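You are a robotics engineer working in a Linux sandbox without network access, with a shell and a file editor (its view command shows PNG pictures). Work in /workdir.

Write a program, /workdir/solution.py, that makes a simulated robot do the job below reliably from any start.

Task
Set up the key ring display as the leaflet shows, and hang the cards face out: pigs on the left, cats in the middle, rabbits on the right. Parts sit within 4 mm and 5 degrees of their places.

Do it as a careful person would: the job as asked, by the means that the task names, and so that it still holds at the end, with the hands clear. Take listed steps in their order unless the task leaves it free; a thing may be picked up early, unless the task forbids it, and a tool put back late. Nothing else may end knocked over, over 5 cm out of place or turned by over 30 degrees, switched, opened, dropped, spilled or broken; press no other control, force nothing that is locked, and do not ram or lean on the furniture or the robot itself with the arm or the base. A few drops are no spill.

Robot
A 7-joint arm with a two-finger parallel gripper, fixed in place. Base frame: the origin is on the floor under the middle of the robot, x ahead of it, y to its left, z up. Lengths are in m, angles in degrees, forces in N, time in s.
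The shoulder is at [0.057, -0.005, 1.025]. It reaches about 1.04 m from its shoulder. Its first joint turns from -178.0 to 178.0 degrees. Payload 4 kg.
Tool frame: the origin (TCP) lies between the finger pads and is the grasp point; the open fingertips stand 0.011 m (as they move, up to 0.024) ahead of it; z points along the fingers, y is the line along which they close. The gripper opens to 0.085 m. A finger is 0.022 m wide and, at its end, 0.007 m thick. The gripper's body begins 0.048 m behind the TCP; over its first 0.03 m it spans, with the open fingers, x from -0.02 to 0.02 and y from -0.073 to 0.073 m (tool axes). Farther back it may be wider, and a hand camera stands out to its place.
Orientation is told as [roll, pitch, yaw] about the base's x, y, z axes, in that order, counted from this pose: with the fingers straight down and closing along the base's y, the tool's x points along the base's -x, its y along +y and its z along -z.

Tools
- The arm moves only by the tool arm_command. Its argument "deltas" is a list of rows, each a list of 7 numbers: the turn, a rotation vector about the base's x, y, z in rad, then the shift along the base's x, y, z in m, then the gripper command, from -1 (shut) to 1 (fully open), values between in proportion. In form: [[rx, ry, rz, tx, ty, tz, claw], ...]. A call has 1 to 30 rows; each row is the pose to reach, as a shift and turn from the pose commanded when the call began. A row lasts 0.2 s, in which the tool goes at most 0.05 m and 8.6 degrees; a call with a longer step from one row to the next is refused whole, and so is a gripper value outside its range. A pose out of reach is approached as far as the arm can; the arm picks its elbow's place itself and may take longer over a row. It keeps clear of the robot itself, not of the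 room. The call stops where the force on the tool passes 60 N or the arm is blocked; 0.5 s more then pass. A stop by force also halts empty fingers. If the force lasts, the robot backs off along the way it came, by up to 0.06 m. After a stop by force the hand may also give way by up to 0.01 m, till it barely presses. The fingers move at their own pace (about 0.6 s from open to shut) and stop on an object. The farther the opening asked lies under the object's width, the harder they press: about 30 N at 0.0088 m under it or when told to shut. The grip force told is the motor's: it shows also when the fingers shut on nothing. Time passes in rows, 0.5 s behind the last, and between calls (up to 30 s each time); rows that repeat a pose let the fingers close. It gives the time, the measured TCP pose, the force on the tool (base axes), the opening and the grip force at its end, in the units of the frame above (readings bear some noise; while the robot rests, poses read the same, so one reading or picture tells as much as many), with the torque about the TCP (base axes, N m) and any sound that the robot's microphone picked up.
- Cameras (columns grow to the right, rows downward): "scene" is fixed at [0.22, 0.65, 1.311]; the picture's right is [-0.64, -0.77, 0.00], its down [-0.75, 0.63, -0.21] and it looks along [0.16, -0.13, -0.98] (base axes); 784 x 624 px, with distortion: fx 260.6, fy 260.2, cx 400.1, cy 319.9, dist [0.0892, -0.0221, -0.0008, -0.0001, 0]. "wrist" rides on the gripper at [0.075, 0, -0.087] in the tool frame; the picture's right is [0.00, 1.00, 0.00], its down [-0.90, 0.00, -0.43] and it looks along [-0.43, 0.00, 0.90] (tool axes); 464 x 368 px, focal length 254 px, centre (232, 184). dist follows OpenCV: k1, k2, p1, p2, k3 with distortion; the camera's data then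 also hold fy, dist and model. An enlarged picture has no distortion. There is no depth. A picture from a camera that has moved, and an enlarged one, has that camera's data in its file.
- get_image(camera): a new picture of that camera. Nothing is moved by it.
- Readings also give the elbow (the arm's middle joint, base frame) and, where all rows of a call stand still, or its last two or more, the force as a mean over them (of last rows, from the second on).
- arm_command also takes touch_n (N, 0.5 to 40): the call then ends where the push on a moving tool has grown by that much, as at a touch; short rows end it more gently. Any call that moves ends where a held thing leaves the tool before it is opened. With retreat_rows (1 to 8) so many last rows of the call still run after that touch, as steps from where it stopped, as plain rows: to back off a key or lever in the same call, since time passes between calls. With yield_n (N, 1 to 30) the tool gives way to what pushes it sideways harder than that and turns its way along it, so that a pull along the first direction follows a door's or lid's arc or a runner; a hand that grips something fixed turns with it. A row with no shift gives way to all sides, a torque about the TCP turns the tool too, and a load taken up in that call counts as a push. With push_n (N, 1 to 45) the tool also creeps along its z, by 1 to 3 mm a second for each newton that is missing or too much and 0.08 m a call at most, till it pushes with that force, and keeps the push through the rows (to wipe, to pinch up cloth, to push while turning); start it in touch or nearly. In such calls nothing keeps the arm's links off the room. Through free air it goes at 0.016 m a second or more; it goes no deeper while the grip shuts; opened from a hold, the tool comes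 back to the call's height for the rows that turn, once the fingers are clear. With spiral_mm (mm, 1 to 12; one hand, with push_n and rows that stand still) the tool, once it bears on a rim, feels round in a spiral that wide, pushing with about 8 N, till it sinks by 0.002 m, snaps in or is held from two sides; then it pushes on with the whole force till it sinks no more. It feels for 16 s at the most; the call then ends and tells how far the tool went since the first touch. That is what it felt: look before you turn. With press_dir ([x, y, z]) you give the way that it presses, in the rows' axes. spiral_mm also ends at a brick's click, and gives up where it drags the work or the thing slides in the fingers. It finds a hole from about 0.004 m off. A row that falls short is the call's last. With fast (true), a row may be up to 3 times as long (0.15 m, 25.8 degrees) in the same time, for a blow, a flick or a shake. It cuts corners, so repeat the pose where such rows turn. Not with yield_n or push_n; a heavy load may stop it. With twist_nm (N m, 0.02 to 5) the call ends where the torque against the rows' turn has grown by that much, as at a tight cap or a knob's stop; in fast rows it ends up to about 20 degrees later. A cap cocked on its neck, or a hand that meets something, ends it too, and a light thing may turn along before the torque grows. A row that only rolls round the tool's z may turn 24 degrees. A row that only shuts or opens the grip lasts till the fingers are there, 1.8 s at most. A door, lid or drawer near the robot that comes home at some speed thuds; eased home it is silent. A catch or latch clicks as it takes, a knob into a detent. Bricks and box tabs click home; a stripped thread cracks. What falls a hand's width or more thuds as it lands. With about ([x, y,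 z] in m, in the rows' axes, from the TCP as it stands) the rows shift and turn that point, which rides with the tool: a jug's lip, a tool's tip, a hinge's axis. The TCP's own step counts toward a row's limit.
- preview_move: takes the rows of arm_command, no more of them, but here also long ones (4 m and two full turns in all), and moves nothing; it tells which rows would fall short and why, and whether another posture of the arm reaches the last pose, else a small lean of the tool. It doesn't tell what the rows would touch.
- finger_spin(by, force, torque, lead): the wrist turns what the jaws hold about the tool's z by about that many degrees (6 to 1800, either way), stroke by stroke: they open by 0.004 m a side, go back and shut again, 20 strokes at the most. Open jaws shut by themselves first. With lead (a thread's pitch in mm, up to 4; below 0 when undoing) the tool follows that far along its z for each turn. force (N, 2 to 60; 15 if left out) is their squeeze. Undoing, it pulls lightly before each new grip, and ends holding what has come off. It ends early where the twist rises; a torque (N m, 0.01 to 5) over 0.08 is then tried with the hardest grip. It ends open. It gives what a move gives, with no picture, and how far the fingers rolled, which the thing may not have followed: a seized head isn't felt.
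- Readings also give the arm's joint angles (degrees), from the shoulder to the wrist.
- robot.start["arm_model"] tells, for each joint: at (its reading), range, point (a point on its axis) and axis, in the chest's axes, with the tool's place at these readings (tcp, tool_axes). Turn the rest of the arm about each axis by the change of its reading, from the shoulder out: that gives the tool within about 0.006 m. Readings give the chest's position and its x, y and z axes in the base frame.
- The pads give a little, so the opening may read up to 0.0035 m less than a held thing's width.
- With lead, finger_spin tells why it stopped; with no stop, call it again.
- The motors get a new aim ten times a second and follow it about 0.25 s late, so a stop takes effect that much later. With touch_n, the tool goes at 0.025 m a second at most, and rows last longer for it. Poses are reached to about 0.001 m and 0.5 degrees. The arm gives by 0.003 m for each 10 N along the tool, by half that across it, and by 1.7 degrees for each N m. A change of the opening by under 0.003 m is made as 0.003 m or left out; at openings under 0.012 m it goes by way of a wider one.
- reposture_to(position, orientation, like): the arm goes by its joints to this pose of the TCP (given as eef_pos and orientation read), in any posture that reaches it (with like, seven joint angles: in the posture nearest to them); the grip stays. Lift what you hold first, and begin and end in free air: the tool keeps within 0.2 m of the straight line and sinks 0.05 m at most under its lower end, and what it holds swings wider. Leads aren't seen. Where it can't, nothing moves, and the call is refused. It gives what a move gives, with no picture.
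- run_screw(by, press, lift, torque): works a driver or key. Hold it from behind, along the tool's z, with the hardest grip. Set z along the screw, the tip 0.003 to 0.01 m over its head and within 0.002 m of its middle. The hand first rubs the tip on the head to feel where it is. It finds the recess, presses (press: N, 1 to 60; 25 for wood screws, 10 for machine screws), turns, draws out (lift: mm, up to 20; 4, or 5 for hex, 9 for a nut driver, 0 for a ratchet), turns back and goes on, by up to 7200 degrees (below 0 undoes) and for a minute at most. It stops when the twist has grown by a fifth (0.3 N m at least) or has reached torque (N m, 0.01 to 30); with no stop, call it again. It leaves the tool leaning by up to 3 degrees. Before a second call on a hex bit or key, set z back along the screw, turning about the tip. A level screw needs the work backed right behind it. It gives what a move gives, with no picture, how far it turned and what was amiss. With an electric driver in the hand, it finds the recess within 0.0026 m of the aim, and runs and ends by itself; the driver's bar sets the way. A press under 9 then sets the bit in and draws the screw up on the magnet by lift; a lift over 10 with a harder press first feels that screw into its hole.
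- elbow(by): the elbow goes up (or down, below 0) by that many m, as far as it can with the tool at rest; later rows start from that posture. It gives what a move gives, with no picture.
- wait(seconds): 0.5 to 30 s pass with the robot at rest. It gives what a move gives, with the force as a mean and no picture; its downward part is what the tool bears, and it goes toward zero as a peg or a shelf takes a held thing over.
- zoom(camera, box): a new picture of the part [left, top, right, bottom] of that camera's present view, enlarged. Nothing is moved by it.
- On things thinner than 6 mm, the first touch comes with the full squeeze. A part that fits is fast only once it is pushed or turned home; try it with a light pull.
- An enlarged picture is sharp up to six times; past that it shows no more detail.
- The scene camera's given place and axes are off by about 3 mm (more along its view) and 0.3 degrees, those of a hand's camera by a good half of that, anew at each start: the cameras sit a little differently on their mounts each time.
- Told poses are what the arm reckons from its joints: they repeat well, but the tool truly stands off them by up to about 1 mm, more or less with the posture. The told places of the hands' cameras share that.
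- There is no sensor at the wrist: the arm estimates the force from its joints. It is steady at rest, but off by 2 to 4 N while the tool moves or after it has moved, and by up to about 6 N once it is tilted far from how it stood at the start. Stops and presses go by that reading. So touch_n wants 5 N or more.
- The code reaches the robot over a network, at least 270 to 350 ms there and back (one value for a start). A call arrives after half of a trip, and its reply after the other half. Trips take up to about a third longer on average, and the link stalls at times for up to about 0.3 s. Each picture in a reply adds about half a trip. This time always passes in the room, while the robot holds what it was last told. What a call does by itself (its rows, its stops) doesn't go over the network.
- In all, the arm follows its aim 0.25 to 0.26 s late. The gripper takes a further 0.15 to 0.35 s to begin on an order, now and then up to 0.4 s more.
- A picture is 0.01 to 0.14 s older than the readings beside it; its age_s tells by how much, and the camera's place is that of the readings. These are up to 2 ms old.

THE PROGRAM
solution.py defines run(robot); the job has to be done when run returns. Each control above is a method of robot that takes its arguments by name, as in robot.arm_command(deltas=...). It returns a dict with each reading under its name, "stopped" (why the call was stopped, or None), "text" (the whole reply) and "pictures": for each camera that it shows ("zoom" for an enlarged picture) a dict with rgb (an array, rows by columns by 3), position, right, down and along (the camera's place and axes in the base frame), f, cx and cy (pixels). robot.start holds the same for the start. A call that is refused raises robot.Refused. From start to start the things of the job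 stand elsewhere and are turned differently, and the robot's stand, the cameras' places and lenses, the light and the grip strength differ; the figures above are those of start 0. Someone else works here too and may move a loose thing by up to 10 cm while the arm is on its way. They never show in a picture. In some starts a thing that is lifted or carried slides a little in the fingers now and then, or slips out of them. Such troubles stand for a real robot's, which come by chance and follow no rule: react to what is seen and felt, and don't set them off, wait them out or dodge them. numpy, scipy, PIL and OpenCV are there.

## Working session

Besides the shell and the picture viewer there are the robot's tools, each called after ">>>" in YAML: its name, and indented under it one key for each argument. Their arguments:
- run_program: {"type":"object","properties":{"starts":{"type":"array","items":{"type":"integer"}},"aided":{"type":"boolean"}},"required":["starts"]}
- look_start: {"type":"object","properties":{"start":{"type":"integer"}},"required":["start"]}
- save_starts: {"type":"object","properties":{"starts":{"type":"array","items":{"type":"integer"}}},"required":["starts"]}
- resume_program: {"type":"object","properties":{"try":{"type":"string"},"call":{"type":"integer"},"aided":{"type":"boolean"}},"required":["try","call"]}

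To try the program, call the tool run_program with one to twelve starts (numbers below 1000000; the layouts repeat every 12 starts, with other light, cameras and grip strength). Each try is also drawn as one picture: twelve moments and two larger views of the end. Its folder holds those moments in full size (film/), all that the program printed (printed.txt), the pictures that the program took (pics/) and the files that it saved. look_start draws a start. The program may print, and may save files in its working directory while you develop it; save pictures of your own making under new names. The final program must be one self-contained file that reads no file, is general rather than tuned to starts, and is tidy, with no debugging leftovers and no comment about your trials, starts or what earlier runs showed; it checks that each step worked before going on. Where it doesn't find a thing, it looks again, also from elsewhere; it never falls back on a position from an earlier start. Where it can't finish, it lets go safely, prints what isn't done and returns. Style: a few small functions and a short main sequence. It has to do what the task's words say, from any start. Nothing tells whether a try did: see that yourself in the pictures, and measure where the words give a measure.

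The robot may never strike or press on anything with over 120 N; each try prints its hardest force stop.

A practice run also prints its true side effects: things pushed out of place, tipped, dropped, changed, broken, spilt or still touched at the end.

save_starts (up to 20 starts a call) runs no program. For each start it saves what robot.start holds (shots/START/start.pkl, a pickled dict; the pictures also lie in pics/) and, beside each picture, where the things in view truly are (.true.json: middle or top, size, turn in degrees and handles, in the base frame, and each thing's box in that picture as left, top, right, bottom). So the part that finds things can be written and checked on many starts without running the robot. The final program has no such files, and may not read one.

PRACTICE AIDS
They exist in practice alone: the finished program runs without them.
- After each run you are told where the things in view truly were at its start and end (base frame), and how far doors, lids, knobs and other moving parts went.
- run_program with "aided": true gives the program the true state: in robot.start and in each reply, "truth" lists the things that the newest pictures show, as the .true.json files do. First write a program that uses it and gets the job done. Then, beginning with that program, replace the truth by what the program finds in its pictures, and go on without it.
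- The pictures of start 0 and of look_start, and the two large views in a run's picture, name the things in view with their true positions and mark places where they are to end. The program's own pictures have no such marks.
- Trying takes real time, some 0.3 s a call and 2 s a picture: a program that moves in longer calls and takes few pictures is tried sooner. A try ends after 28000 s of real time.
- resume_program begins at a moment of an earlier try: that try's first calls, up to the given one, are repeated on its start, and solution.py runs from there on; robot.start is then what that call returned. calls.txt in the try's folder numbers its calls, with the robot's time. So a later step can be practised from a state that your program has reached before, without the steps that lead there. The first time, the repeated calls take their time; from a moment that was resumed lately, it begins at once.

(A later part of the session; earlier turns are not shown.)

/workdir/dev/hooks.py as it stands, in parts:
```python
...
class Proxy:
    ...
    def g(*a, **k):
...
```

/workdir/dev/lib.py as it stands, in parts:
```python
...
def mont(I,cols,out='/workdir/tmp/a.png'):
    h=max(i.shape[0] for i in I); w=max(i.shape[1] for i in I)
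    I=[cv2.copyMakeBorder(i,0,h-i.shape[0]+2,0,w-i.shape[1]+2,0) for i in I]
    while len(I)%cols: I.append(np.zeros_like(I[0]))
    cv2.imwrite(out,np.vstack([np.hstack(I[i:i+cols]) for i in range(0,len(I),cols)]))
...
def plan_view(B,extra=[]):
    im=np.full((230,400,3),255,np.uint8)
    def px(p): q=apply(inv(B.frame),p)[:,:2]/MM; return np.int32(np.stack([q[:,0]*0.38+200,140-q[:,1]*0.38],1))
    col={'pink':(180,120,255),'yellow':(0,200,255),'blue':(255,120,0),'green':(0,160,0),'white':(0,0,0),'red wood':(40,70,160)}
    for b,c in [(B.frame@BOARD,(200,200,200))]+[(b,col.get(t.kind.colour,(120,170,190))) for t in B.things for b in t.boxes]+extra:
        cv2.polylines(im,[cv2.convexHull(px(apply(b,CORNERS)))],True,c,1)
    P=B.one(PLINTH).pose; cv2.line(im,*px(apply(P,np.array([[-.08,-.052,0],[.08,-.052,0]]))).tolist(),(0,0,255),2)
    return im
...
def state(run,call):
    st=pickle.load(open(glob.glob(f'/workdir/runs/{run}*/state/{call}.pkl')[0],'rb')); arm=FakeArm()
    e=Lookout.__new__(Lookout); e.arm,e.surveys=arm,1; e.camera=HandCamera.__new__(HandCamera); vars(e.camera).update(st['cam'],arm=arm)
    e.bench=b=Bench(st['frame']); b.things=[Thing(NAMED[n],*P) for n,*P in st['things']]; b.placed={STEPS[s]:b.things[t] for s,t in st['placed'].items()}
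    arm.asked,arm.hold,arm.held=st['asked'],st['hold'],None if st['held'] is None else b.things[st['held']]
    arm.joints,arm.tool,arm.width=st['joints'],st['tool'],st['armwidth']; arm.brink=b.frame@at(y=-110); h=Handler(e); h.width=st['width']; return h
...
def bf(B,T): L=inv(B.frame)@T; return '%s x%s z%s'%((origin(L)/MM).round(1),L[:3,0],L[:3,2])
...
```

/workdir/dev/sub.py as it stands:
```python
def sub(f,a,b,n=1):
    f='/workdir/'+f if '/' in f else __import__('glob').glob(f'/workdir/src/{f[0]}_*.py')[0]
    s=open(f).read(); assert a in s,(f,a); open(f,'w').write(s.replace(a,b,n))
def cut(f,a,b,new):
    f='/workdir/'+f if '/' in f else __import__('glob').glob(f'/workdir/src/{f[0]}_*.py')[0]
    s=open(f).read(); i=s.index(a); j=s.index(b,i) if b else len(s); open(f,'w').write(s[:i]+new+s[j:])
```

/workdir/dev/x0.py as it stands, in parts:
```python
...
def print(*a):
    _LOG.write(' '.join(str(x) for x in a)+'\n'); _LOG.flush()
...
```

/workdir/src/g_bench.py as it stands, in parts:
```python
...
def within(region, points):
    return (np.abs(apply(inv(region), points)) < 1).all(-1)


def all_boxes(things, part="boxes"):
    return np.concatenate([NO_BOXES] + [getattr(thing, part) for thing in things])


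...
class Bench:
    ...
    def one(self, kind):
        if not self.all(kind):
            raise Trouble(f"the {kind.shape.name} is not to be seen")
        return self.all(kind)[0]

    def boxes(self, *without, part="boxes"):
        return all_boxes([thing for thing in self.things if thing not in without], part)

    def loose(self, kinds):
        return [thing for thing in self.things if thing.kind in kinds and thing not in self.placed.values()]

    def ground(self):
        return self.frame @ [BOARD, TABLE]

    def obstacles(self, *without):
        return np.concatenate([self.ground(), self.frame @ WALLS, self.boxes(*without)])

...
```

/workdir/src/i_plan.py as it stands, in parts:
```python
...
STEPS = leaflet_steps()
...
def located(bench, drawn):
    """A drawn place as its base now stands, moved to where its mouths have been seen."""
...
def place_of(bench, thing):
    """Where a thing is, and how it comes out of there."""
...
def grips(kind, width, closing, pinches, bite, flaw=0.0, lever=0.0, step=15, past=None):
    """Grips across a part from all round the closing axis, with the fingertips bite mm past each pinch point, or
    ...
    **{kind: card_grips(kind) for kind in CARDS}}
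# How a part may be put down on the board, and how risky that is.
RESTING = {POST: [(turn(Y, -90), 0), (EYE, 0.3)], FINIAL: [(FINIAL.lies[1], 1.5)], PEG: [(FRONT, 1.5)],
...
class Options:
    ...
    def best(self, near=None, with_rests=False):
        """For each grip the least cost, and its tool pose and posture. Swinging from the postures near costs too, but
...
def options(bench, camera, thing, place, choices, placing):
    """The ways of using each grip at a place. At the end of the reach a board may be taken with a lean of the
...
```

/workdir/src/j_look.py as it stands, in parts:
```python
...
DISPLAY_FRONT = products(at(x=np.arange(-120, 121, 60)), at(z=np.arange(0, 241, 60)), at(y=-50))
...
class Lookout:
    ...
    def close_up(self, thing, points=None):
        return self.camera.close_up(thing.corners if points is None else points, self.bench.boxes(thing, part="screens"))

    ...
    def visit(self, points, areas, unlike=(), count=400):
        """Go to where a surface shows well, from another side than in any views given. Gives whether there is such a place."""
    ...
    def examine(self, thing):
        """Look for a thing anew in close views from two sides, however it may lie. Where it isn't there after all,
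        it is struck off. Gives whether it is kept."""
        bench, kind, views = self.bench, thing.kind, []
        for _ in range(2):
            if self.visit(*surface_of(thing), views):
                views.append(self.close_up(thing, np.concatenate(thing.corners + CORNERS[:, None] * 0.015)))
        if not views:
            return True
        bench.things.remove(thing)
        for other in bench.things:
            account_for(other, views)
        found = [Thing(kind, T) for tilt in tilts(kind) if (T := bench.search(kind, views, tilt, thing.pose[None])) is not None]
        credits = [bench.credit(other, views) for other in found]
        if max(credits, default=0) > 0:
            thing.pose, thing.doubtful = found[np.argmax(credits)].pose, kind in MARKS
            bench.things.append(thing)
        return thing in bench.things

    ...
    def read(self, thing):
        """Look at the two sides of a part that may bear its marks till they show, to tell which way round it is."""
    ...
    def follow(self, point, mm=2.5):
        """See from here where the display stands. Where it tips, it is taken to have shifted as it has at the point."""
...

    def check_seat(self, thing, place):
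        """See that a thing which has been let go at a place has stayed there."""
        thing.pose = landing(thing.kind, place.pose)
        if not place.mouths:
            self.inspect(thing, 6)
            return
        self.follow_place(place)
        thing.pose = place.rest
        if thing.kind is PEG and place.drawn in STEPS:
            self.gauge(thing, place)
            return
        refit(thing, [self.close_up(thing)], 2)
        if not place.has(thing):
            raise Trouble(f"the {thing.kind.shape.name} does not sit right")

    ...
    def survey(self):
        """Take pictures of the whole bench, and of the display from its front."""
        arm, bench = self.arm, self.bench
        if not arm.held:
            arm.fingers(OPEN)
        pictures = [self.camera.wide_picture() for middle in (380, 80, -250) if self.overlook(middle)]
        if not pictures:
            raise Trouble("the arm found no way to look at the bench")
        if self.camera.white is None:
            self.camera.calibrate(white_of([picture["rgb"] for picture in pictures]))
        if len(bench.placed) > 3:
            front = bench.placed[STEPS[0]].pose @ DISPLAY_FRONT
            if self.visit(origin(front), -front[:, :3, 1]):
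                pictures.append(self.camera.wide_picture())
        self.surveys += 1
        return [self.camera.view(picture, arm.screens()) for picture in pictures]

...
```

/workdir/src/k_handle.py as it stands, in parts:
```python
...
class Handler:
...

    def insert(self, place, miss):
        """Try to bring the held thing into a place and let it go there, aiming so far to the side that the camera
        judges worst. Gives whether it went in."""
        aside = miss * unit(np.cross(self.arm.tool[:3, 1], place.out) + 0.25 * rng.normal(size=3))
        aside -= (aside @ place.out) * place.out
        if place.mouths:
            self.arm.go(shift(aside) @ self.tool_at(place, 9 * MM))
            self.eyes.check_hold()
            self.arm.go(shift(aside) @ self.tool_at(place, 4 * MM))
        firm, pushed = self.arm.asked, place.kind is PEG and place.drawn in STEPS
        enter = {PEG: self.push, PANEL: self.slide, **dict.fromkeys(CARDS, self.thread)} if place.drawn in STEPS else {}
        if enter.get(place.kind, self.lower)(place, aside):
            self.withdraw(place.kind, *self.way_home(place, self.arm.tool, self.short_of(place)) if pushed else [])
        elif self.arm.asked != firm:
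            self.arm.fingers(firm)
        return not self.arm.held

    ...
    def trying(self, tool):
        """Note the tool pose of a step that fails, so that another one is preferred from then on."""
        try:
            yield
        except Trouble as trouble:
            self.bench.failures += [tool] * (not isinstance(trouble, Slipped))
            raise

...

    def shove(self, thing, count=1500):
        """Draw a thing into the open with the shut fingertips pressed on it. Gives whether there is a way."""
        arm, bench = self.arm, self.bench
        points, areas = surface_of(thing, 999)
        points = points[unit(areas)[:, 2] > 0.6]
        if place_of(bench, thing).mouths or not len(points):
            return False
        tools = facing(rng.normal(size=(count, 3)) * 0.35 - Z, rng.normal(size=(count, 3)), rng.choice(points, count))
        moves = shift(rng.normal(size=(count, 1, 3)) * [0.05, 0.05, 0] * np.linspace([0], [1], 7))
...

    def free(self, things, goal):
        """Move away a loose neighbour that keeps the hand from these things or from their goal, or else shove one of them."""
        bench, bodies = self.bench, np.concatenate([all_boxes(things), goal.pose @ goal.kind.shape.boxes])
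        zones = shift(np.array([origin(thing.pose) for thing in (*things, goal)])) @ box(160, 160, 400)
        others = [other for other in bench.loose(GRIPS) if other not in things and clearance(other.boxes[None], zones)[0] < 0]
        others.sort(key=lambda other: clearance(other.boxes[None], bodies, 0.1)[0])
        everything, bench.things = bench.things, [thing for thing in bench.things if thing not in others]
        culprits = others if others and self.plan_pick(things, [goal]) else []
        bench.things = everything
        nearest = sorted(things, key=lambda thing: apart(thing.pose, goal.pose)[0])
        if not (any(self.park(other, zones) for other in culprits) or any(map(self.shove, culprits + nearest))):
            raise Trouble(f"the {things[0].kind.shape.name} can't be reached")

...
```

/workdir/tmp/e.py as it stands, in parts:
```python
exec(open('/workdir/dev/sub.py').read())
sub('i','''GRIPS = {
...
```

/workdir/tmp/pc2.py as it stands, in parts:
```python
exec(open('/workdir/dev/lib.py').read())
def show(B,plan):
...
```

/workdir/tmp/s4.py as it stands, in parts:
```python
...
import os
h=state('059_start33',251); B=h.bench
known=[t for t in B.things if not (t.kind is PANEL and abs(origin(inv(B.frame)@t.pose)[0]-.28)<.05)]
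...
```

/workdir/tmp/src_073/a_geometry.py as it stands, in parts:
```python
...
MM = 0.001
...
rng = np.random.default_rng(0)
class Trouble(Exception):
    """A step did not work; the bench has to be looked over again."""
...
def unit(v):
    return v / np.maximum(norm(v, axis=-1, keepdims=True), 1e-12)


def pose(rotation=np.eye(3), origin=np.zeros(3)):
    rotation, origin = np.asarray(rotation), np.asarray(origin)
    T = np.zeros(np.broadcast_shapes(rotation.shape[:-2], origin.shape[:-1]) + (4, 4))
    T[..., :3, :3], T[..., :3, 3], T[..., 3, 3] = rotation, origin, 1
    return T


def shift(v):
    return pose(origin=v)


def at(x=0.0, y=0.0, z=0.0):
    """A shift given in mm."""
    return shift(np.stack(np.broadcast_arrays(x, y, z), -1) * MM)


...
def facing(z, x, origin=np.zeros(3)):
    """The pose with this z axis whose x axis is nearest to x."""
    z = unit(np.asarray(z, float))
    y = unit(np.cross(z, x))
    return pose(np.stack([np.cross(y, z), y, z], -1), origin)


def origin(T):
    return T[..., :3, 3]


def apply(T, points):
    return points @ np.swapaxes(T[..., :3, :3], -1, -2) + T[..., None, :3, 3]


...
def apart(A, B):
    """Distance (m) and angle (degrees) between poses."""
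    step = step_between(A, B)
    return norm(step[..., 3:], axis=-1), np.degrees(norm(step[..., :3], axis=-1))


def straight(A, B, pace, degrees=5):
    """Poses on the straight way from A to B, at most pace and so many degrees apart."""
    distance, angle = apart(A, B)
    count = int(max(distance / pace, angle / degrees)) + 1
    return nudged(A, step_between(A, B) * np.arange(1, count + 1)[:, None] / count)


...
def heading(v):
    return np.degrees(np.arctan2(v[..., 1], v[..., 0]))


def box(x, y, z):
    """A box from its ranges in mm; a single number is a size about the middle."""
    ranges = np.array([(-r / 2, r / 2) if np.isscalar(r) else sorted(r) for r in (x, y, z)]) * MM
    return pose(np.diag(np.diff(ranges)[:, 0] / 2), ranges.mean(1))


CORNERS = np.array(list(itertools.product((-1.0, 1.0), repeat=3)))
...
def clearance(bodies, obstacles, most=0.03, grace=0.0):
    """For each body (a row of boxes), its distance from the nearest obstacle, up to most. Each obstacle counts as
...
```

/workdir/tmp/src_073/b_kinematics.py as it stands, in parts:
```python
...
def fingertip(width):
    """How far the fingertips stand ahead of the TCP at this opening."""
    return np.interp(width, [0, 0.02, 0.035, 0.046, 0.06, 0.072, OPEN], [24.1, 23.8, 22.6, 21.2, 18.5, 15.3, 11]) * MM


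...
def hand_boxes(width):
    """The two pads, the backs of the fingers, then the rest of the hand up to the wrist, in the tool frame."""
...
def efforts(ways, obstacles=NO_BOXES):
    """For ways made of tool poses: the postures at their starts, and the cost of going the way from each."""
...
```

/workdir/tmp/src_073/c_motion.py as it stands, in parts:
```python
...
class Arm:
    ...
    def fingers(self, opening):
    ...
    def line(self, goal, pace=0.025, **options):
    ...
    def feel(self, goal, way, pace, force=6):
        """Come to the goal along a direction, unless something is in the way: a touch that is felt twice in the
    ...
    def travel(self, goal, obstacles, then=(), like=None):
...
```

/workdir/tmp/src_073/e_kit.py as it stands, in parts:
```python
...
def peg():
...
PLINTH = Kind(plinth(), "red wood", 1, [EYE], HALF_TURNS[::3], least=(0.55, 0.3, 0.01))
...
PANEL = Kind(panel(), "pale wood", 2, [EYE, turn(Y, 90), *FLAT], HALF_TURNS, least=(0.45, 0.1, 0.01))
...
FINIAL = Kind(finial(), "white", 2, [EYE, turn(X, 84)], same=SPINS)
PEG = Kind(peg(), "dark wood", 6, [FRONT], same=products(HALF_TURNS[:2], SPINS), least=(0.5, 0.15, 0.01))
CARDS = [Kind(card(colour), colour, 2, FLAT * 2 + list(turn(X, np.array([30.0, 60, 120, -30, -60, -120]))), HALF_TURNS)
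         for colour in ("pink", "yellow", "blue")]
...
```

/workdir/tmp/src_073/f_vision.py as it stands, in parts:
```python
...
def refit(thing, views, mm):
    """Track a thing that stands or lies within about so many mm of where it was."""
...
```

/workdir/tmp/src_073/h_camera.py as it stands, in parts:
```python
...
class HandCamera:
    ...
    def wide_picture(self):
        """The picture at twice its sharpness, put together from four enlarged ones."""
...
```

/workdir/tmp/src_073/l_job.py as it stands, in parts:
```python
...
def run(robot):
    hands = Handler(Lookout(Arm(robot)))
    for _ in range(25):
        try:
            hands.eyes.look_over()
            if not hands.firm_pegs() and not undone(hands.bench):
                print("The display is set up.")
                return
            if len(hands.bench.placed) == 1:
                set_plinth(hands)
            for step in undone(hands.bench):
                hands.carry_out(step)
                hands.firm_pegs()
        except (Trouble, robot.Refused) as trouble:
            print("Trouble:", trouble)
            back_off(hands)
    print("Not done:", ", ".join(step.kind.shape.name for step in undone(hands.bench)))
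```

```bash
cd /workdir; cat src/e_kit.py
```

```text
# ---------------------------------------------------------------- the kit
# Each part has the axes it will have in the display: x to the right, y to the back, z up.

FRONT = turn(X, 90)
HALF_TURNS = np.array([EYE, turn(X, 180), turn(Y, 180), turn(Z, 180)])
SPINS = turn(Z, np.arange(0.0, 360, 15))
COLUMNS = (-62, 0, 62)


@dataclass(eq=False)
class Kind:
    """A kind of thing: its shape and colour, how many there are, how it can lie, and which turns leave it the same."""
    shape: Shape
    colour: str
    count: int
    lies: list
    alike: np.ndarray = field(default_factory=lambda: EYE[None])
    same: np.ndarray = field(default_factory=lambda: EYE[None])
    least: tuple = (0.45, 0.45, 0.01)


@dataclass(eq=False)
class Thing:
    """A thing at a pose. It is doubtful till its marks have shown which way round it is."""
    kind: Kind
    pose: np.ndarray
    doubtful: bool = False
    lost: bool = False

    @property
    def boxes(self):
        return self.pose @ self.kind.shape.boxes

    @property
    def corners(self):
        return apply(self.boxes, CORNERS).reshape(-1, 3)

    @property
    def screens(self):
        return self.pose @ self.kind.shape.screens


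def plinth():
    shape = Shape("plinth", 12).block(box(280, 114.6, 30), "red wood")
    for x in (-110, 110):
        shape.mark(at(x, 12.5, 15), 30.9, 30.9, weight=4)
    return shape.mark(at(y=-57.5) @ FRONT, 152, 20, "grey")


def post_top():
    shape = Shape("post", 9).line([(14.9, 7.9, 111), (6.2, 7.9, 111), (6.2, -7.9, 111), (14.9, -7.9, 111)], Z, weight=3)
    return shape.mark(at(-4.5, 0, 111), 8.7, 8.7, round=True, weight=3)


def post():
    shape = post_top().block(box(29.8, 29.8, (-109, 111)), "red wood", 2).solid(box(26, 26, (-111, -109)))
    shape.line([(14.9, 7.9, 111), (14.9, 7.9, -87), (14.9, -7.9, -87), (14.9, -7.9, 111)], X)
    return shape.line([(14.9, 7.9, -87), (14.9, -7.9, -87)], X, weight=5)


def with_holes(shape):
    for x in COLUMNS:
        shape.mark(at(x, -7.5, 28) @ FRONT, 8.7, 8.9, "dark", round=True, weight=3)
    return shape


def panel():
    return with_holes(Shape("panel", 10).block(box(206, 15, 84), "pale wood", 3))


def header():
    return Shape("header", 9).block(box(206, 15, 52), "green", 3)


def finial():
    egg = [(10.6 * np.sin(a), -14.2 * np.cos(a)) for a in np.radians(np.arange(20, 181, 16))]
    shape = Shape("finial", 3).turned([(0, -21), (4, -21), (4, -13)], "").bare(box(50, 50, 50))
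    shape.turned(egg, "white", rounded=True).screened(box(12, 12, 16))
    return shape.solid(box(19, 19, (-13, 14)), box(7.6, 7.6, (-21, -13)), screen=False)


def peg():
    profile = [(0, -25), (2.7, -25), (3.94, -23), (3.94, 23), (2.7, 25), (0, 25)]
    return Shape("peg", 4).turned(profile, "dark wood").bare(box(9, 9, (24, 26))).solid(box(7.6, 7.6, 50), screen=False).screened(box(5, 5, 48))


def card(colour):
    shape = Shape(colour + " card", 4).block(box(46, 2.3, 76), colour).solid(box(20, (-13, -1), (-22, -2)))
    shape.mark(at(0, -1.15, -4.5) @ FRONT, 41, 41, "grey").bare(box(26, 9, (-25, 2)))
    for side in (FRONT, inv(FRONT)):
        shape.mark(at(z=26.3) @ side @ at(z=1.15), 12, 12, "-" + colour, round=True, weight=3)
    return shape


def holder(name, size, places, opening, round=False):
    """A block of the kit, with its origin under its middle and slots or holes in its top."""
    shape = Shape(name, 11).block(box(*size[:2], (0, size[2])), "pale wood")
    for x, y in places:
        shape.mark(at(x, y, size[2]), *opening, round=round)
    return Kind(shape, "pale wood", 1, [EYE], least=(0.4, 0.05, 0.05))


def leaflet():
    sheet = Shape("leaflet", 20).block(box(420, (0, 3), (0, 297)), "white")
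    return joined((sheet, turn(X, -30))).solid(box(420, (60, 150), (0, 90)), screen=False)


FLAT = [turn(X, 90), turn(X, -90)]
PLINTH = Kind(plinth(), "red wood", 1, [EYE], HALF_TURNS[::3], least=(0.55, 0.3, 0.01))
POST = Kind(post(), "red wood", 2, [turn(Y, -90), EYE], products(HALF_TURNS[:2], SPINS[::6]), least=(0.55, 0.15, 0.01))
PANEL = Kind(panel(), "pale wood", 2, [EYE, turn(Y, 90), *FLAT], HALF_TURNS, least=(0.45, 0.1, 0.01))
HEADER = Kind(header(), "green", 1, [EYE, turn(Y, 90), *FLAT], HALF_TURNS, least=(0.35, 0.5, 0.01))
FINIAL = Kind(finial(), "white", 2, [EYE, turn(X, 84)], same=SPINS)
PEG = Kind(peg(), "dark wood", 6, [FRONT], same=products(HALF_TURNS[:2], SPINS), least=(0.5, 0.15, 0.01))
CARDS = [Kind(card(colour), colour, 2, FLAT * 2 + list(turn(X, np.array([30.0, 60, 120, -30, -60, -120]))), HALF_TURNS)
         for colour in ("pink", "yellow", "blue")]

RACK_SLOTS = [(0, y) for y in (-55, 0, 55)]
CARD_SLOTS = list(itertools.product((-80, 0, 80), (-35, 35)))
PEG_HOLES = list(itertools.product((-82.5, -27.5, 27.5, 82.5), (-27.5, 27.5)))
RACK = holder("rack", (230, 150, 20), RACK_SLOTS, (209, 18))
CARD_BLOCK = holder("card block", (230, 110, 18), CARD_SLOTS, (48, 3.4))
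PEG_BLOCK = holder("peg block", (210, 100, 20), PEG_HOLES, (9, 9), round=True)
LEAFLET = Kind(leaflet(), "white", 1, [EYE], least=(0.4, 0.35, 0.01))

# The side of a part whose marks tell which way round it is, and their outlines.
MARKS = {POST: (Z, post_top()), PANEL: (-Y, with_holes(Shape("panel", 10))), HEADER: (-Y, None)}
KINDS = [RACK, CARD_BLOCK, PEG_BLOCK, LEAFLET, PLINTH, HEADER, *CARDS, FINIAL, PANEL, POST, PEG]

# How the kit is packed on its board, and where in each holder the parts stand.
PACKING = {RACK: at(-295.6, 73.5), CARD_BLOCK: at(295, 75.7), PEG_BLOCK: at(290.3, -89)}
AHEAD = at(290, 490, 750) @ turn(Z, -45)    # about where the bench is, seen from the robot
WALLS = np.array([box((-900, -540), 2000, (0, 1500)), box(2000, (330, 700), (0, 1500)), box((680, 900), 2000, (0, 1500))])
BOARD, TABLE = box(880, 330, (-9, 0)), box(1400, (-230, 700), (-300, -9))
IN_RACK = products(at(*np.transpose(RACK_SLOTS), 6), HALF_TURNS[::3])
ON_END = products(at(*np.transpose(RACK_SLOTS), 6), at(x=55, z=103) @ turn(Y, 90), HALF_TURNS)
SLOTS = {PANEL: (RACK, np.concatenate([IN_RACK @ at(z=42), ON_END]), 14), HEADER: (RACK, IN_RACK @ at(z=26), 14),
         PEG: (PEG_BLOCK, at(*np.transpose(PEG_HOLES), 31), 14), FINIAL: (PEG_BLOCK, at(*np.transpose(PEG_HOLES), 31), 10),
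         **{kind: (CARD_BLOCK, products(at(*np.transpose(CARD_SLOTS), 43), HALF_TURNS[::3]), 13) for kind in CARDS}}
LAID_OUT = {**PACKING, POST: at(-290, np.array([-62, -127]), 15) @ turn(Y, -90),
            LEAFLET: products(at(x=np.arange(-400, 401, 20)), at(y=np.arange(190, 331, 14), z=-9), turn(Z, np.arange(-15.0, 16, 5)))}
```

```bash
cd /workdir; ls runs/073_start55 | head -20; cat tmp/tw.py; grep -c reseat runs/073_start*/log.txt runs/068_start*/log.txt; grep -n "reseat" runs/073_start55/log.txt | head -20; ls runs/073_start55/pics | tail -5; cat src/f_vision.py | sed -n 150,306p
```

```text
calls.txt
film
film.png
fits
log.txt
moves.txt
pics
printed.txt
solution.py
state
exec(open('dev/lib.py').read())
import re
run,st,a,b=sys.argv[1],*map(int,sys.argv[2:5]); h=state(run,st); B=h.bench; out=[]
for l in open(glob.glob(f'runs/{run}*/log.txt')[0]):
    n=int(l.split()[0])
    if not a<=n<=b: continue
    m=re.search(r'fit#(\d+) plinth',l)
    if 'reseat' in l or 'carry_out' in l or re.search(r'yield [1-9]',l): out.append(' '.join(l.split()[2:4] if 'yield' not in l else l.split()[5:]))
    if m:
        _,_,best,_,V=fitdata(run,m[1]); r=[]; V[0].screen(V[0].scr[:7])
        for s in STEPS[11:14]:
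            T=best@s.rest; v=V[0]
            if agreement(s.kind,T,V)[2]<0.09: r.append('.'); continue
            P,sh=best_fit(s.kind,[T@turn(Z,y) for y in (0,-12)],V,leeway(1,6,2,1))
            r.append('%.0f'%heading((inv(best)@P)[:3,0]) if sh[0]>0.7 and sh[1]>0.7 else '?')
        if any(x not in '.?' for x in r): out.append('%d(%s)'%(n,','.join(r)))
print(' '.join(out))
runs/073_start45/log.txt:2
runs/073_start46/log.txt:1
runs/073_start47/log.txt:4
runs/073_start49/log.txt:0
runs/073_start52/log.txt:0
runs/073_start54/log.txt:6
runs/073_start55/log.txt:6
runs/073_start56/log.txt:3
runs/068_start35/log.txt:0
runs/068_start36/log.txt:4
runs/068_start37/log.txt:0
runs/068_start38/log.txt:0
runs/068_start39/log.txt:1
runs/068_start40/log.txt:4
runs/068_start41/log.txt:5
runs/068_start42/log.txt:0
runs/068_start43/log.txt:1
runs/068_start44/log.txt:5
819:1354 2185s reseat step10 peg
822:1362 2204s reseat step9 peg
938:1564 2509s reseat step14 peg
941:1571 2522s reseat step8 peg
944:1578 2534s reseat step15 peg
986:1639 2612s reseat step10 peg
994_zoom.png
996_zoom.json
996_zoom.png
997_zoom.json
997_zoom.png
        poses = nudged(starts[:, None], steps * spread, axes)
        score = match(shape, poses.reshape(-1, 4, 4), views, vague).reshape(len(starts), -1) - 0.004 * (steps ** 2).sum(2)
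        elite = np.take_along_axis(steps, np.argsort(-score)[:, :crowd // 7, None], 1)
        away, best, middle = elite - middle, elite[:, :1], elite.mean(1, keepdims=True)
        scatter = 0.75 * np.swapaxes(away, 1, 2) @ away / away.shape[1] + 0.2 * np.swapaxes(root, 1, 2) @ root
        root = np.swapaxes(np.linalg.cholesky(scatter), 1, 2)
    return nudged(starts, best[:, 0] * spread, axes), score.max(1)


def edge_misses(shape, T, view, reach):
    """For the edges in sight: middles, directions across them in the picture, how far off the picture's nearest
    edge within reach (m) is, in pixels and in reaches, how strong that edge is, and their lengths in pixels."""
    shown = showing(shape, apply(inv(T), view.eye[None]))[0] & view.sees(shape, T, shape.edges[:, 0])
    middles, extents = apply(T, shape.edges[shown, 0]), shape.edges[shown, 1] @ T[:3, :3].T
    pixels = view.pixels(middles)
    along = (view.pixels(middles + extents / 10) - pixels) * 10
    across, reach = unit(along[:, ::-1] * [1, -1]), max(reach * view.f / norm(view.eye - origin(T)), 1.2)
    if not shown.any():
        return middles, across, *np.zeros((4, 0))
    offsets = np.arange(-np.ceil(1.5 * reach) - 1, np.ceil(1.5 * reach) + 1.1, 0.5)
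    grid = np.float32(pixels[:, None] + across[:, None] * offsets[:, None])
    profile = sum(cv2.remap(view.rgb, grid + np.float32(k * unit(along)[:, None]), None, cv2.INTER_LINEAR,
                            borderMode=cv2.BORDER_REPLICATE) for k in (-1.5, 0, 1.5)) / 3
    slope = norm(profile[:, 2:] - profile[:, :-2], axis=2)
    strength = 1 - 1 / (1 + (slope / (profile[:, 1:-1].mean(2) + 40) / 0.03) ** 2)
    before, here, after = slope[:, :-2], slope[:, 1:-1], slope[:, 2:]
    peaks = (here >= before) * (here > after) * strength[:, 1:-1]
    pick = np.arange(len(peaks)), (peaks * here ** 0.5 * np.exp(-(offsets[2:-2] / reach) ** 2)).argmax(1)
    fine = 0.25 * (after - before)[pick] / np.maximum((2 * here - before - after)[pick], 1e-6)
    off = offsets[2:-2][pick[1]] + np.clip(fine, -0.5, 0.5)
    return middles, across, off, off / reach, peaks[pick], norm(along, axis=1)


def refine(shape, T, prior, views, spread, axes=np.eye(3)):
    """T moved onto the edges in the views, and held near prior as far as spread says. Each 10 mm of edge is
    trusted to half a pixel and 0.12 mm."""
    for reach in np.array([1.5, 1, 0.7, 0.5, 0.4, 0.4]) * MM:
        from_prior = (step_between(prior, T).reshape(2, 3) @ axes).ravel()
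        rows, misses = [np.diag(1 / spread)], [-from_prior / spread]
        for view in views:
            middles, across, off, share, strength, length = edge_misses(shape, T, view, reach)
            moved = apply(nudged(T, np.eye(6) * 1e-5, axes) @ inv(T), middles)
            slopes = ((view.pixels(moved) - view.pixels(middles)) * across).sum(2).T / 1e-5
            per_mm = view.f * MM / norm(middles - view.eye, axis=1)
            weight = np.sqrt(strength * length / per_mm / 10 / (1 + (share / 0.4) ** 2)) / np.hypot(0.5, 0.12 * per_mm)
            rows.append(slopes * weight[:, None])
            misses.append(off * weight)
        T = nudged(T, np.linalg.lstsq(np.concatenate(rows), np.concatenate(misses), rcond=None)[0], axes)
    return T


def agreement(kind, T, views):
    """The shares of the edges and of the colour in sight that the views bear out, and how much is in sight."""
    shape, edges, colours = kind.shape, np.array([0, 1e-6]), np.array([0, 1e-10])
    middles, areas = np.swapaxes(shape.spots[(shape.colours == kind.colour) & telling(shape, T[None])[0]], 0, 1)
    for view in views:
        _, _, _, share, strength, length = edge_misses(shape, T, view, 0.6 * MM)
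        edges += length @ (strength * np.exp(-share ** 2)), length.sum()
        seen = np.maximum((unit(apply(inv(T), view.eye[None]) - middles) * areas).sum(1), 0) * view.sees(shape, T, middles)
        colours += seen @ (view.map(kind.colour).take(view.project(T[None], middles)[1][0]) > 0), seen.sum()
    return np.array([edges[0] / edges[1], colours[0] / colours[1], colours[1] / (norm(areas, axis=1).sum() + 1e-8)])


def darkness(view, poses, outline, outward):
    """For each pose: how much darker the view is just within an outline (in mm) than just outside it."""
    inside, outside = (view.features[2].take(view.project(poses, (outline + s * outward) * MM)[1]) for s in (-0.7, 0.7))
    return np.minimum(outside - inside, 0.6).mean(1)


def leeway(tilt, yaw, across, up):
    """A spread: degrees about the level axes and the upright one, mm along them."""
    return np.concatenate([np.radians([tilt, tilt, yaw]), np.array([across, across, up]) * MM])


def slack(kind, mm):
    """The spread within which no corner of a thing on the bench moves by much more than so many mm."""
    angle = np.degrees(mm * MM / norm(kind.shape.edges[:, 0], axis=1).max())
    return leeway(angle, 1.5 * angle, mm, mm / 2)


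def best_fit(kind, starts, views, spread, axes=np.eye(3), searching=True):
    """The pose near one of the starts that matches the views best, and how far they bear it out."""
    starts = np.reshape(starts, (-1, 4, 4))
    found, score = climb(kind.shape, starts, views, spread, axes) if searching else (starts, np.zeros(len(starts)))
    found = np.array([refine(kind.shape, found[k], starts[k], views, spread, axes) for k in np.argsort(-score)[:4]])
    best = found[match(kind.shape, found, views, 0.5 * MM).argmax()]
    shares = agreement(kind, best, views)
    FITLOG(kind, starts[0], best, views, shares, (shares > kind.least).all(), axes)
    return best, shares


def slid(kind, T, views):
    """T, or a pose along the length of a long thing that matches clearly better: its long edges fit there as well."""
    sizes = norm(kind.shape.boxes[0, :3, :3], axis=0)
    if sizes.max() < 0.1:
        return T
    slides = np.arange(-50, 51) * 2 * MM
    poses = T @ shift(slides[:, None] * np.eye(3)[sizes.argmax()])
    scores = match(kind.shape, poses, views, MM)
    return T if scores.max() < 1.03 * scores[np.abs(slides) < 5 * MM].max() else poses[scores.argmax()]


def fit(kind, starts, views, spread):
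    """The best fit, or None if the views don't show such a thing there."""
    best, shares = best_fit(kind, starts, views, spread)
    if (better := slid(kind, best, views) if kind.lies else best) is not best:
        best, shares = best_fit(kind, better, views, spread)
    return best if (shares > kind.least).all() else None


def track(thing, kind, views, spreads, axes=np.eye(3), enough=0.78):
    """Set a thing's pose by these views: on the nearest edges, or within the first spread, unless a wider one
    matches clearly better. Gives how far its farthest corner has moved."""
    before, fits = thing.corners, []
    for count, spread in zip((1, 4, 5, 8), (spreads[0], *spreads)):
        starts = nudged(thing.pose, rng.normal(size=(count, 6)) * (spread - spreads[0]) * 0.7, axes)
        found, (edges, colour, _) = best_fit(kind, starts, views, spread, axes, count > 1)
        if edges > min(kind.least[0], 0.42) and colour > kind.least[1] - 0.38:
            fits.append((edges - min(0.4 * (1 - edges), 0.12) * (spread is not spreads[0]), found))
        if fits and max(fits, key=itemgetter(0))[0] > (enough if count > 1 else max(enough, 0.8)):
            break
    if not fits:
        raise Trouble(f"the {kind.shape.name} is not where it was thought to be")
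    thing.pose = max(fits, key=itemgetter(0))[1]
    return norm(thing.corners - before, axis=1).max()


def settled(kind, T):
    """T, set exactly upright or flat where that moves no part of a thing of this kind by much."""
    axes = T[:3, 2:3].T if len(kind.same) > 1 else T[:3, :3].T
    up = max(np.concatenate([axes, -axes]), key=lambda axis: axis[2])
    flat = nudged(T, np.append(np.cross(up, Z), np.zeros(3)))
    moved = norm(Thing(kind, flat).corners - Thing(kind, T).corners, axis=1).max()
    return T if kind in CARDS or moved > 3.5 * MM else flat


def in_sight(thing, views):
    """The thing's kind without what is hidden of it, so that no fit gains by drawing it out of its place."""
    shape = copy.copy(thing.kind.shape)
    edges, spots = (np.any([view.sees(shape, thing.pose, rows[:, 0]) for view in views], 0)
                    for rows in (shape.edges, shape.spots))
    lengths = norm(shape.edges[:, 1], axis=1)
    if lengths @ edges < min(0.2, 0.12 * lengths.sum()):
        raise Hidden(f"the {shape.name} is hidden")
    shape.edges, shape.rounded = shape.edges[edges], shape.rounded[edges]
    if spots.any():
        shape.spots, shape.colours = shape.spots[spots], shape.colours[spots]
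    return replace(thing.kind, shape=shape)


def refit(thing, views, mm):
    """Track a thing that stands or lies within about so many mm of where it was."""
    wide, thing.pose = slack(thing.kind, mm), settled(thing.kind, thing.pose)
    steady = thing.kind not in CARDS and np.abs(thing.pose[2, :3]).max() > 0.9999
    close = np.minimum(wide, leeway(0.3, 90, 99, 0.7) if steady else leeway(3, 90, 99, 99))
    return track(thing, in_sight(thing, views), views, [close, *(np.minimum(k * wide, leeway(6, 90, 99, 99)) for k in (2, 4))])
```

```bash
cd /workdir; export OMP_NUM_THREADS=1 OPENBLAS_NUM_THREADS=1; cat > tmp/e1.py <<'E'
exec(open('dev/sub.py').read())
cut('k','    def shove(self, thing, count=1500):','    def free(self, things, goal):','''    def shove(self, thing):
        """Push a thing into the open with the shut fingertips. Gives whether there is a way."""
        arm, way = self.arm, plan_shove(self.bench, thing)
        if way is None:
            return False
        above, first, last, away = way
        arm.fingers(0)
        arm.travel(above, self.bench.obstacles(), way[1:])
        with self.trying(first):
            arm.feel(first, first[:3, 2], 3 * MM, 5)
            arm.feel(shift(origin(last) - origin(first)) @ arm.tool, unit(origin(last) - origin(first)), 4 * MM, 10)
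            thing.pose = shift((origin(arm.tool) - origin(first)) * [1, 1, 0]) @ thing.pose
            arm.line(arm.tool @ inv(last) @ away, 10 * MM)
            if not self.eyes.examine(thing):
                raise Trouble(f"the {thing.kind.shape.name} has gone astray")
        return True

''')
sub('k','''    def insert(self, place, miss):''','''    def pat(self, step):
        """Turn a card square on its peg, with a fingertip on either side of the peg."""
        arm, card, place = self.arm, self.bench.placed[step], located(self.bench, step)
        costs, tools, _ = options(self.bench, self.camera, card, place, PATS, False).best()
        if np.isfinite(costs.min()):
            relative = inv(place.pose) @ tools[costs.argmin()]
            arm.fingers(PATS[0].width)
            arm.travel(place.pose @ relative @ at(z=-40), self.eyes.obstacles(), [place.pose @ relative])
            self.eyes.twists([step])
            tool = pose(place.pose[:3, :3], origin(card.pose @ at(z=26.3)) - 26.3 * MM * place.pose[:3, 2]) @ relative
            arm.follow(np.concatenate([straight(arm.tool, tool, 4 * MM), [tool, tool], straight(tool, tool @ at(z=-40), 8 * MM)]))

    def square_cards(self):
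        """Turn the cards that hang askew to the front, and look at them again."""
        steps = [step for step in STEPS if step.kind in CARDS]
        for _ in range(3):
            if steps:
                self.eyes.face_display()
                steps = [step for step, twist in self.eyes.twists(steps).items() if twist > 3]
            for step in steps:
                self.pat(step)

    def insert(self, place, miss):''')
sub('i','''# How a part may be put down on the board''','''PATS = [grip for grip in grips(CARDS[0], 20, X, [23 * Z], 0, past=1.2) if grip.pose[1, 2] > 0.6]
# How a part may be put down on the board''')
open('src/i_plan.py','a').write('''def plan_shove(bench, thing, count=4000):
    """Tool poses with which the shut fingertips come down beside a thing, push it into the open and leave; or None."""
    ways, middle = unit(rng.normal(size=(count, 3)) * [1, 1, 0]), origin(thing.pose)
    tools = facing(rng.normal(size=(count, 3)) * [0.5, 0.5, 0] - Z, rng.normal(size=(count, 3))) @ shift(-Z * fingertip(0))
    tips, corners = apply(tools @ box(22, 15, fingertip(0) / MM + np.array([-7, 0])), CORNERS), thing.corners - middle
    behind = (tips @ ways[..., None]).max((1, 2)) - (corners @ ways.T).min(0) + rng.uniform(-10, 8, count) * MM
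    heights = corners[:, 2].min() + np.ptp(corners[:, 2]) * rng.uniform(0, 1, count) ** 2 - tips[..., 2].min(1)
    tools = shift(middle - behind[:, None] * ways + heights[:, None] * Z + rng.normal(size=(count, 3)) * [3, 3, 0.7] * MM) @ tools
    moves = shift(ways[:, None] * rng.uniform(0.03, 0.08, (count, 1, 1)) * np.linspace([0], [1], 7))
    back = at(z=np.array([-50, -25, -10]))
    paths = np.concatenate([tools[:, None] @ back, moves @ tools[:, None], (moves[:, -1] @ tools)[:, None] @ back[::-1]], 1)

    def room(poses, boxes, obstacles, most=0.01):
        return clearance((poses[:, :, None] @ boxes).reshape(len(poses), -1, 4, 4), obstacles, most)

    hand, others = hand_boxes(0), bench.boxes(thing)
    frail = all_boxes([part for part in bench.placed.values() if part.kind is not PLINTH])
    ends = origin(moves[:, -1] @ thing.pose)
    free, beside = room(paths, hand, frail), room(paths, hand, others)
    worth = room(moves[:, -1:], thing.boxes, others, 0.05) + 2 * free + beside - 0.3 * (heights + tips[..., 2].min(1))
    worth -= 0.2 * norm(ends - origin(bench.frame @ at(y=-40)), axis=1)
    possible = ((free > 3 * MM) & (beside > 1.2 * MM) & (room(paths[:, 3:4], hand, bench.ground()) > -0.5 * MM)
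                & (room(paths[:, :4], hand, thing.boxes) > 2.5 * MM) & (room(paths[:, 5:6], hand[:2], thing.boxes) < -MM)
                & (room(moves, thing.boxes, others) > min(clearance(thing.boxes[None], others)[0], 0.01) - 2 * MM)
                & within(bench.frame @ box(1000, (-130, 300), 2000), ends))
    if place_of(bench, thing).mouths or not possible.any():
        return None
    paths, worth = paths[possible][:, [0, 3, -4, -1]], worth[possible]
    worth -= 0.01 * efforts(paths, bench.obstacles(thing))[1].min(1)
    worth -= sum(0.03 * (apart(paths[:, 1], failure)[0] < 0.015) for failure in bench.failures)
    return paths[worth.argmax()] if np.isfinite(worth.max()) else None


''')
sub('j','CORNERS[:, None] * 0.015','CORNERS[:, None] * 0.028')
sub('j','''    def check_seat(self, thing, place):''','''    def twists(self, steps):
        """See how the cards of these steps hang. Gives by how many degrees each is turned from the front."""
        self.follow(origin(located(self.bench, steps[0]).pose))
        twists = {}
        for step in steps:
            card = self.bench.placed[step]
            with suppress(Hidden):
                refit(card, [self.close_up(card)], 3)
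            twists[step] = abs(heading((inv(located(self.bench, step).pose) @ card.pose)[:3, 0]))
        return twists

    def face_display(self):
        """Go to where the front of the display shows well. Gives whether there is such a place."""
        front = self.bench.one(PLINTH).pose @ DISPLAY_FRONT
        return self.visit(origin(front), -front[:, :3, 1])

    def check_seat(self, thing, place):''')
sub('j','''        if len(bench.placed) > 3:
            front = bench.placed[STEPS[0]].pose @ DISPLAY_FRONT
            if self.visit(origin(front), -front[:, :3, 1]):
                pictures.append(self.camera.wide_picture())
''','''        if len(bench.placed) > 3 and self.face_display():
            pictures.append(self.camera.wide_picture())
''')
sub('l','''                print("The display is set up.")''','''                hands.square_cards()
                print("The display is set up.")''')
E
python tmp/e1.py; tail -c 300 tmp/src_073/i_plan.py | cat -A | tail -5; grep -n "def plan_shove" -B4 src/i_plan.py
cat > tmp/pc3.py <<'E'
exec(open('/workdir/dev/lib.py').read())
I=[]
for run,call,kinds in (('073_start52',1251,[PEG]),('073_start52',659,CARDS),('073_start52',607,CARDS),('068_start44',446,CARDS),('068_start40',1150,[FINIAL]),('059_start33',314,[PANEL])):
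    try: h=state(run,call)
    except Exception as e: print(run,call,e); continue
    B=h.bench
    for t in B.loose(kinds):
        if place_of(B,t).mouths: continue
        for _ in range(2):
            t0=time.time(); w=plan_shove(B,t); print(run,call,t.kind.shape.name,bf(B,t.pose),'%.1fs'%(time.time()-t0))
            if w is not None:
                print('    ',bf(B,w[1]@shift(Z*fingertip(0))),'->',((origin(w[2])-origin(w[1]))@B.frame[:3,:3]/MM).round())
                I.append(plan_view(B,[(b,(0,0,0)) for T in w[1:3] for b in T@hand_boxes(0)[:2]]))
mont(I,4)
h=state('073_start55',1639 if 0 else sorted(int(f[:-4]) for f in __import__('os').listdir('runs/073_start55/state'))[-1]); B=h.bench
print(len(PATS))
for step in STEPS:
    if step.kind in CARDS:
        costs,tools,_=options(B,h.camera,B.placed[step],located(B,step),PATS,False).best(); g=PATS[costs.argmin()]; print(STEPS.index(step),costs.round(1),(origin(g.pose@shift(Z*fingertip(g.width)))/MM).round(),g.pose[:3,2])
E
python tmp/pc3.py
```

```text
     onward = (arriving + further[:, None]).min(0)$
        further[len(goals):] = (risks + REGRIP + (leaving + onward).min(1))[len(goals):]$
    onward = arriving + further[:, None]$
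    best = onward.argmin(0)$
    return further, onward.min(0), postures[best, np.arange(len(best))], best < len(goals)$
328-        further[len(goals):] = (risks + REGRIP + (leaving + onward).min(1))[len(goals):]
329-    onward = arriving + further[:, None]
330-    best = onward.argmin(0)
331-    return further, onward.min(0), postures[best, np.arange(len(best))], best < len(goals)
332:def plan_shove(bench, thing, count=4000):
073_start52 1251 peg [31.1 11.7 35.4] x[-0.64  0.77 -0.  ] z[0.77 0.64 0.  ] 2.2s
     [53.2 12.6 43.3] x[-0.03 -0.9  -0.44] z[ 0.36  0.4  -0.84] -> [-73.   2.   0.]
073_start52 1251 peg [31.1 11.7 35.4] x[-0.64  0.77 -0.  ] z[0.77 0.64 0.  ] 1.3s
     [-3.9  6.1 47.9] x[ 0.55 -0.67 -0.5 ] z[ 0.34  0.72 -0.6 ] -> [69.  6.  0.]
073_start52 659 yellow card [ -29.8 -103.9    2. ] x[ 0. -1. -0.] z[ 1.  0. -0.] 0.9s
     [ -70.7 -145.5    1.6] x[0.78 0.62 0.02] z[ 0.08 -0.07 -0.99] -> [30. 25.  0.]
073_start52 659 yellow card [ -29.8 -103.9    2. ] x[ 0. -1. -0.] z[ 1.  0. -0.] 0.9s
     [ -81.5 -138.5    2.5] x[-0.89  0.43  0.14] z[-0.15  0.01 -0.99] -> [28. 21.  0.]
073_start52 659 blue card [-319.9 -104.6    2.4] x[ 0.01 -1.    0.  ] z[1.   0.01 0.  ] 0.8s
     [-358.3  -66.3    5.3] x[-0.17  0.97  0.16] z[-0.37  0.09 -0.93] -> [ 23. -22.   0.]
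073_start52 659 blue card [-319.9 -104.6    2.4] x[ 0.01 -1.    0.  ] z[1.   0.01 0.  ] 0.7s
     [-351.9 -142.2    4.1] x[ 0.91  0.41 -0.07] z[-0.01 -0.14 -0.99] -> [17. 26.  0.]
073_start52 659 pink card [-174.9 -104.     2.1] x[ 0.01 -1.    0.01] z[1.   0.01 0.  ] 0.8s
     [-211.1 -144.3    2.9] x[ 0.97 -0.25 -0.05] z[-0.11 -0.26 -0.96] -> [26. 30.  0.]
073_start52 659 pink card [-174.9 -104.     2.1] x[ 0.01 -1.    0.01] z[1.   0.01 0.  ] 1.3s
     [-208.4 -147.     3.9] x[-0.55  0.8  -0.24] z[ 0.25 -0.12 -0.96] -> [17. 26.  0.]
073_start52 607 yellow card [ -29.8 -103.9    2. ] x[ 0. -1. -0.] z[ 1.  0. -0.] 0.9s
     [ -82.1 -128.1    4.4] x[ 0.95  0.3  -0.11] z[-0.   -0.34 -0.94] -> [46. 21.  0.]
073_start52 607 yellow card [ -29.8 -103.9    2. ] x[ 0. -1. -0.] z[ 1.  0. -0.] 1.3s
     [ -72.7 -142.7    1.9] x[-0.03 -1.   -0.02] z[ 0.2   0.02 -0.98] -> [27. 22.  0.]
073_start52 607 blue card [329.1 -25.2  43.7] x[ 0.98 -0.2   0.06] z[-0.21 -0.94  0.26] 0.8s
     [365.4 -40.7  32.4] x[ 0.92  0.32 -0.24] z[-0.16 -0.25 -0.95] -> [-61.  18.   0.]
073_start52 607 blue card [329.1 -25.2  43.7] x[ 0.98 -0.2   0.06] z[-0.21 -0.94  0.26] 0.8s
     [367.6 -31.5  34.4] x[ 0.97 -0.22  0.09] z[ 0.12  0.12 -0.99] -> [-76.   8.   0.]
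073_start52 607 blue card [242.4 132.   18. ] x[ 0.98  0.17 -0.06] z[ 0.17 -0.92  0.35] 1.3s
     [248.2  80.7  28.9] x[-0.29  0.91 -0.3 ] z[ 0.3  -0.21 -0.93] -> [-3. 36.  0.]
073_start52 607 blue card [242.4 132.   18. ] x[ 0.98  0.17 -0.06] z[ 0.17 -0.92  0.35] 0.9s
073_start52 607 pink card [-174.9 -104.     2.1] x[ 0.01 -1.    0.01] z[1.   0.01 0.  ] 1.0s
     [-208.1 -146.5    4. ] x[ 0.04  0.99 -0.14] z[ 0.27 -0.15 -0.95] -> [26. 32.  0.]
073_start52 607 pink card [-174.9 -104.     2.1] x[ 0.01 -1.    0.01] z[1.   0.01 0.  ] 0.8s
     [-207.6 -141.     2.1] x[ 1.   -0.03 -0.01] z[-0.01  0.01 -1.  ] -> [24. 26.  0.]
068_start44 446 pink card [449.6  29.5  -1.5] x[-0.97 -0.03  0.25] z[ 0.03 -1.   -0.  ] 0.8s
     [428.8  82.    9.9] x[0.95 0.24 0.21] z[ 0.08  0.46 -0.89] -> [ 34. -71.   0.]
068_start44 446 pink card [449.6  29.5  -1.5] x[-0.97 -0.03  0.25] z[ 0.03 -1.   -0.  ] 1.4s
     [429.7  79.6   5.8] x[-0.99  0.12 -0.06] z[ 0.08  0.15 -0.99] -> [ 30. -63.   0.]
068_start44 446 pink card [367.5 195.4   4.3] x[-0.97  0.15  0.21] z[ 0.14  0.99 -0.09] 1.2s
     [418.9 212.6  -0.4] x[0.02 0.99 0.12] z[ 0.18  0.12 -0.98] -> [-72. -20.   0.]
068_start44 446 pink card [367.5 195.4   4.3] x[-0.97  0.15  0.21] z[ 0.14  0.99 -0.09] 1.5s
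     [416.2 199.4   5.1] x[-0.96 -0.13 -0.23] z[ 0.17  0.38 -0.91] -> [-68. -13.   0.]
068_start44 446 yellow card [430.4 172.9   0.4] x[ 0.39  0.9  -0.2 ] z[-0.92  0.38 -0.08] 0.8s
     [407.1 222.5   0.7] x[-0.7  -0.71 -0.1 ] z[-0.32  0.44 -0.84] -> [ 31. -61.   0.]
068_start44 446 yellow card [430.4 172.9   0.4] x[ 0.39  0.9  -0.2 ] z[-0.92  0.38 -0.08] 0.8s
     [403.4 219.9   2. ] x[-0.81 -0.56 -0.16] z[-0.11  0.42 -0.9 ] -> [ 40. -69.   0.]
068_start44 446 yellow card [201.8  17.3  18.5] x[-0.93 -0.34 -0.13] z[-0.37  0.87  0.34] 0.8s
     [234.4  36.6  24. ] x[ 0.41 -0.91  0.1 ] z[-0.12 -0.17 -0.98] -> [-58. -35.   0.]
068_start44 446 yellow card [201.8  17.3  18.5] x[-0.93 -0.34 -0.13] z[-0.37  0.87  0.34] 0.8s
     [237.5  31.2  30.4] x[-0.5   0.82 -0.28] z[-0.34 -0.48 -0.81] -> [-58. -29.   0.]
068_start44 446 blue card [323.6  16.6  17.8] x[-0.95  0.29  0.11] z[0.31 0.9  0.32] 0.9s
     [379.1  27.7  22. ] x[0.88 0.44 0.17] z[ 0.14  0.09 -0.99] -> [-62. -14.   0.]
068_start44 446 blue card [323.6  16.6  17.8] x[-0.95  0.29  0.11] z[0.31 0.9  0.32] 0.8s
     [370.4  26.4  24.7] x[ 0.27 -0.94  0.22] z[-0.14 -0.26 -0.96] -> [-68. -13.   0.]
068_start44 446 blue card [215.6 134.2  17.9] x[ 0.87 -0.46  0.19] z[-0.5  -0.81  0.32] 1.0s
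     [237.8  97.2  25.9] x[ 0.56 -0.78 -0.3 ] z[-0.34  0.11 -0.93] -> [-25.  34.   0.]
068_start44 446 blue card [215.6 134.2  17.9] x[ 0.87 -0.46  0.19] z[-0.5  -0.81  0.32] 1.5s
     [200.9  79.9  29.5] x[-0.06 -0.93 -0.36] z[-0.1   0.37 -0.92] -> [ 6. 35.  0.]
068_start40 1150 finial [-166.4   66.4    9.5] x[-0.04 -0.96  0.26] z[-1.    0.05  0.04] 1.1s
     [-163.7   48.4   24.5] x[0.69 0.35 0.63] z[ 0.46  0.46 -0.76] -> [-2. 41.  0.]
068_start40 1150 finial [-166.4   66.4    9.5] x[-0.04 -0.96  0.26] z[-1.    0.05  0.04] 1.3s
059_start33 314 panel [282.6  88.4  10.2] x[ 1.  0. -0.] z[ 0. -1.  0.] 0.8s
059_start33 314 panel [282.6  88.4  10.2] x[ 1.  0. -0.] z[ 0. -1.  0.] 0.9s
059_start33 314 panel [-194.2 -120.1    7.5] x[0.91 0.42 0.  ] z[ 0.42 -0.91  0.  ] 0.6s
     [-313.4 -108.1    4.8] x[ 0.17 -0.98 -0.07] z[-0.32  0.01 -0.95] -> [ 76. -10.   0.]
059_start33 314 panel [-194.2 -120.1    7.5] x[0.91 0.42 0.  ] z[ 0.42 -0.91  0.  ] 0.6s
     [ -67.3 -105.9    3.7] x[ 0.94 -0.28 -0.22] z[-0.23 -0.01 -0.97] -> [-62.  -8.   0.]
14
11 [0.8 inf inf inf inf inf inf inf 0.4 0.5 0.3 0.5 0.3 0.5] [ 0. -2. 23.] [ 0.    0.97 -0.26]
12 [inf inf inf inf inf inf inf inf 0.2 0.4 0.6 0.8 0.5 0.8] [ 0. -7. 23.] [ 0.    0.71 -0.71]
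13 [inf inf inf inf inf inf inf inf 0.5 0.7 inf inf inf inf] [ 0. -7. 23.] [ 0.    0.71 -0.71]
17 [0.7 0.9 inf inf inf inf inf inf 0.7 0.7 0.4 0.5 0.3 0.5] [ 0. -2. 23.] [ 0.    0.97 -0.26]
18 [inf inf inf inf inf inf inf inf 0.7 0.7 0.6 0.8 0.7 0.9] [ 0. -4. 23.] [ 0.    0.87 -0.5 ]
19 [inf inf inf inf inf inf inf inf 0.7 0.7 0.9 1.1 inf inf] [ 0. -7. 23.] [ 0.    0.71 -0.71]
```

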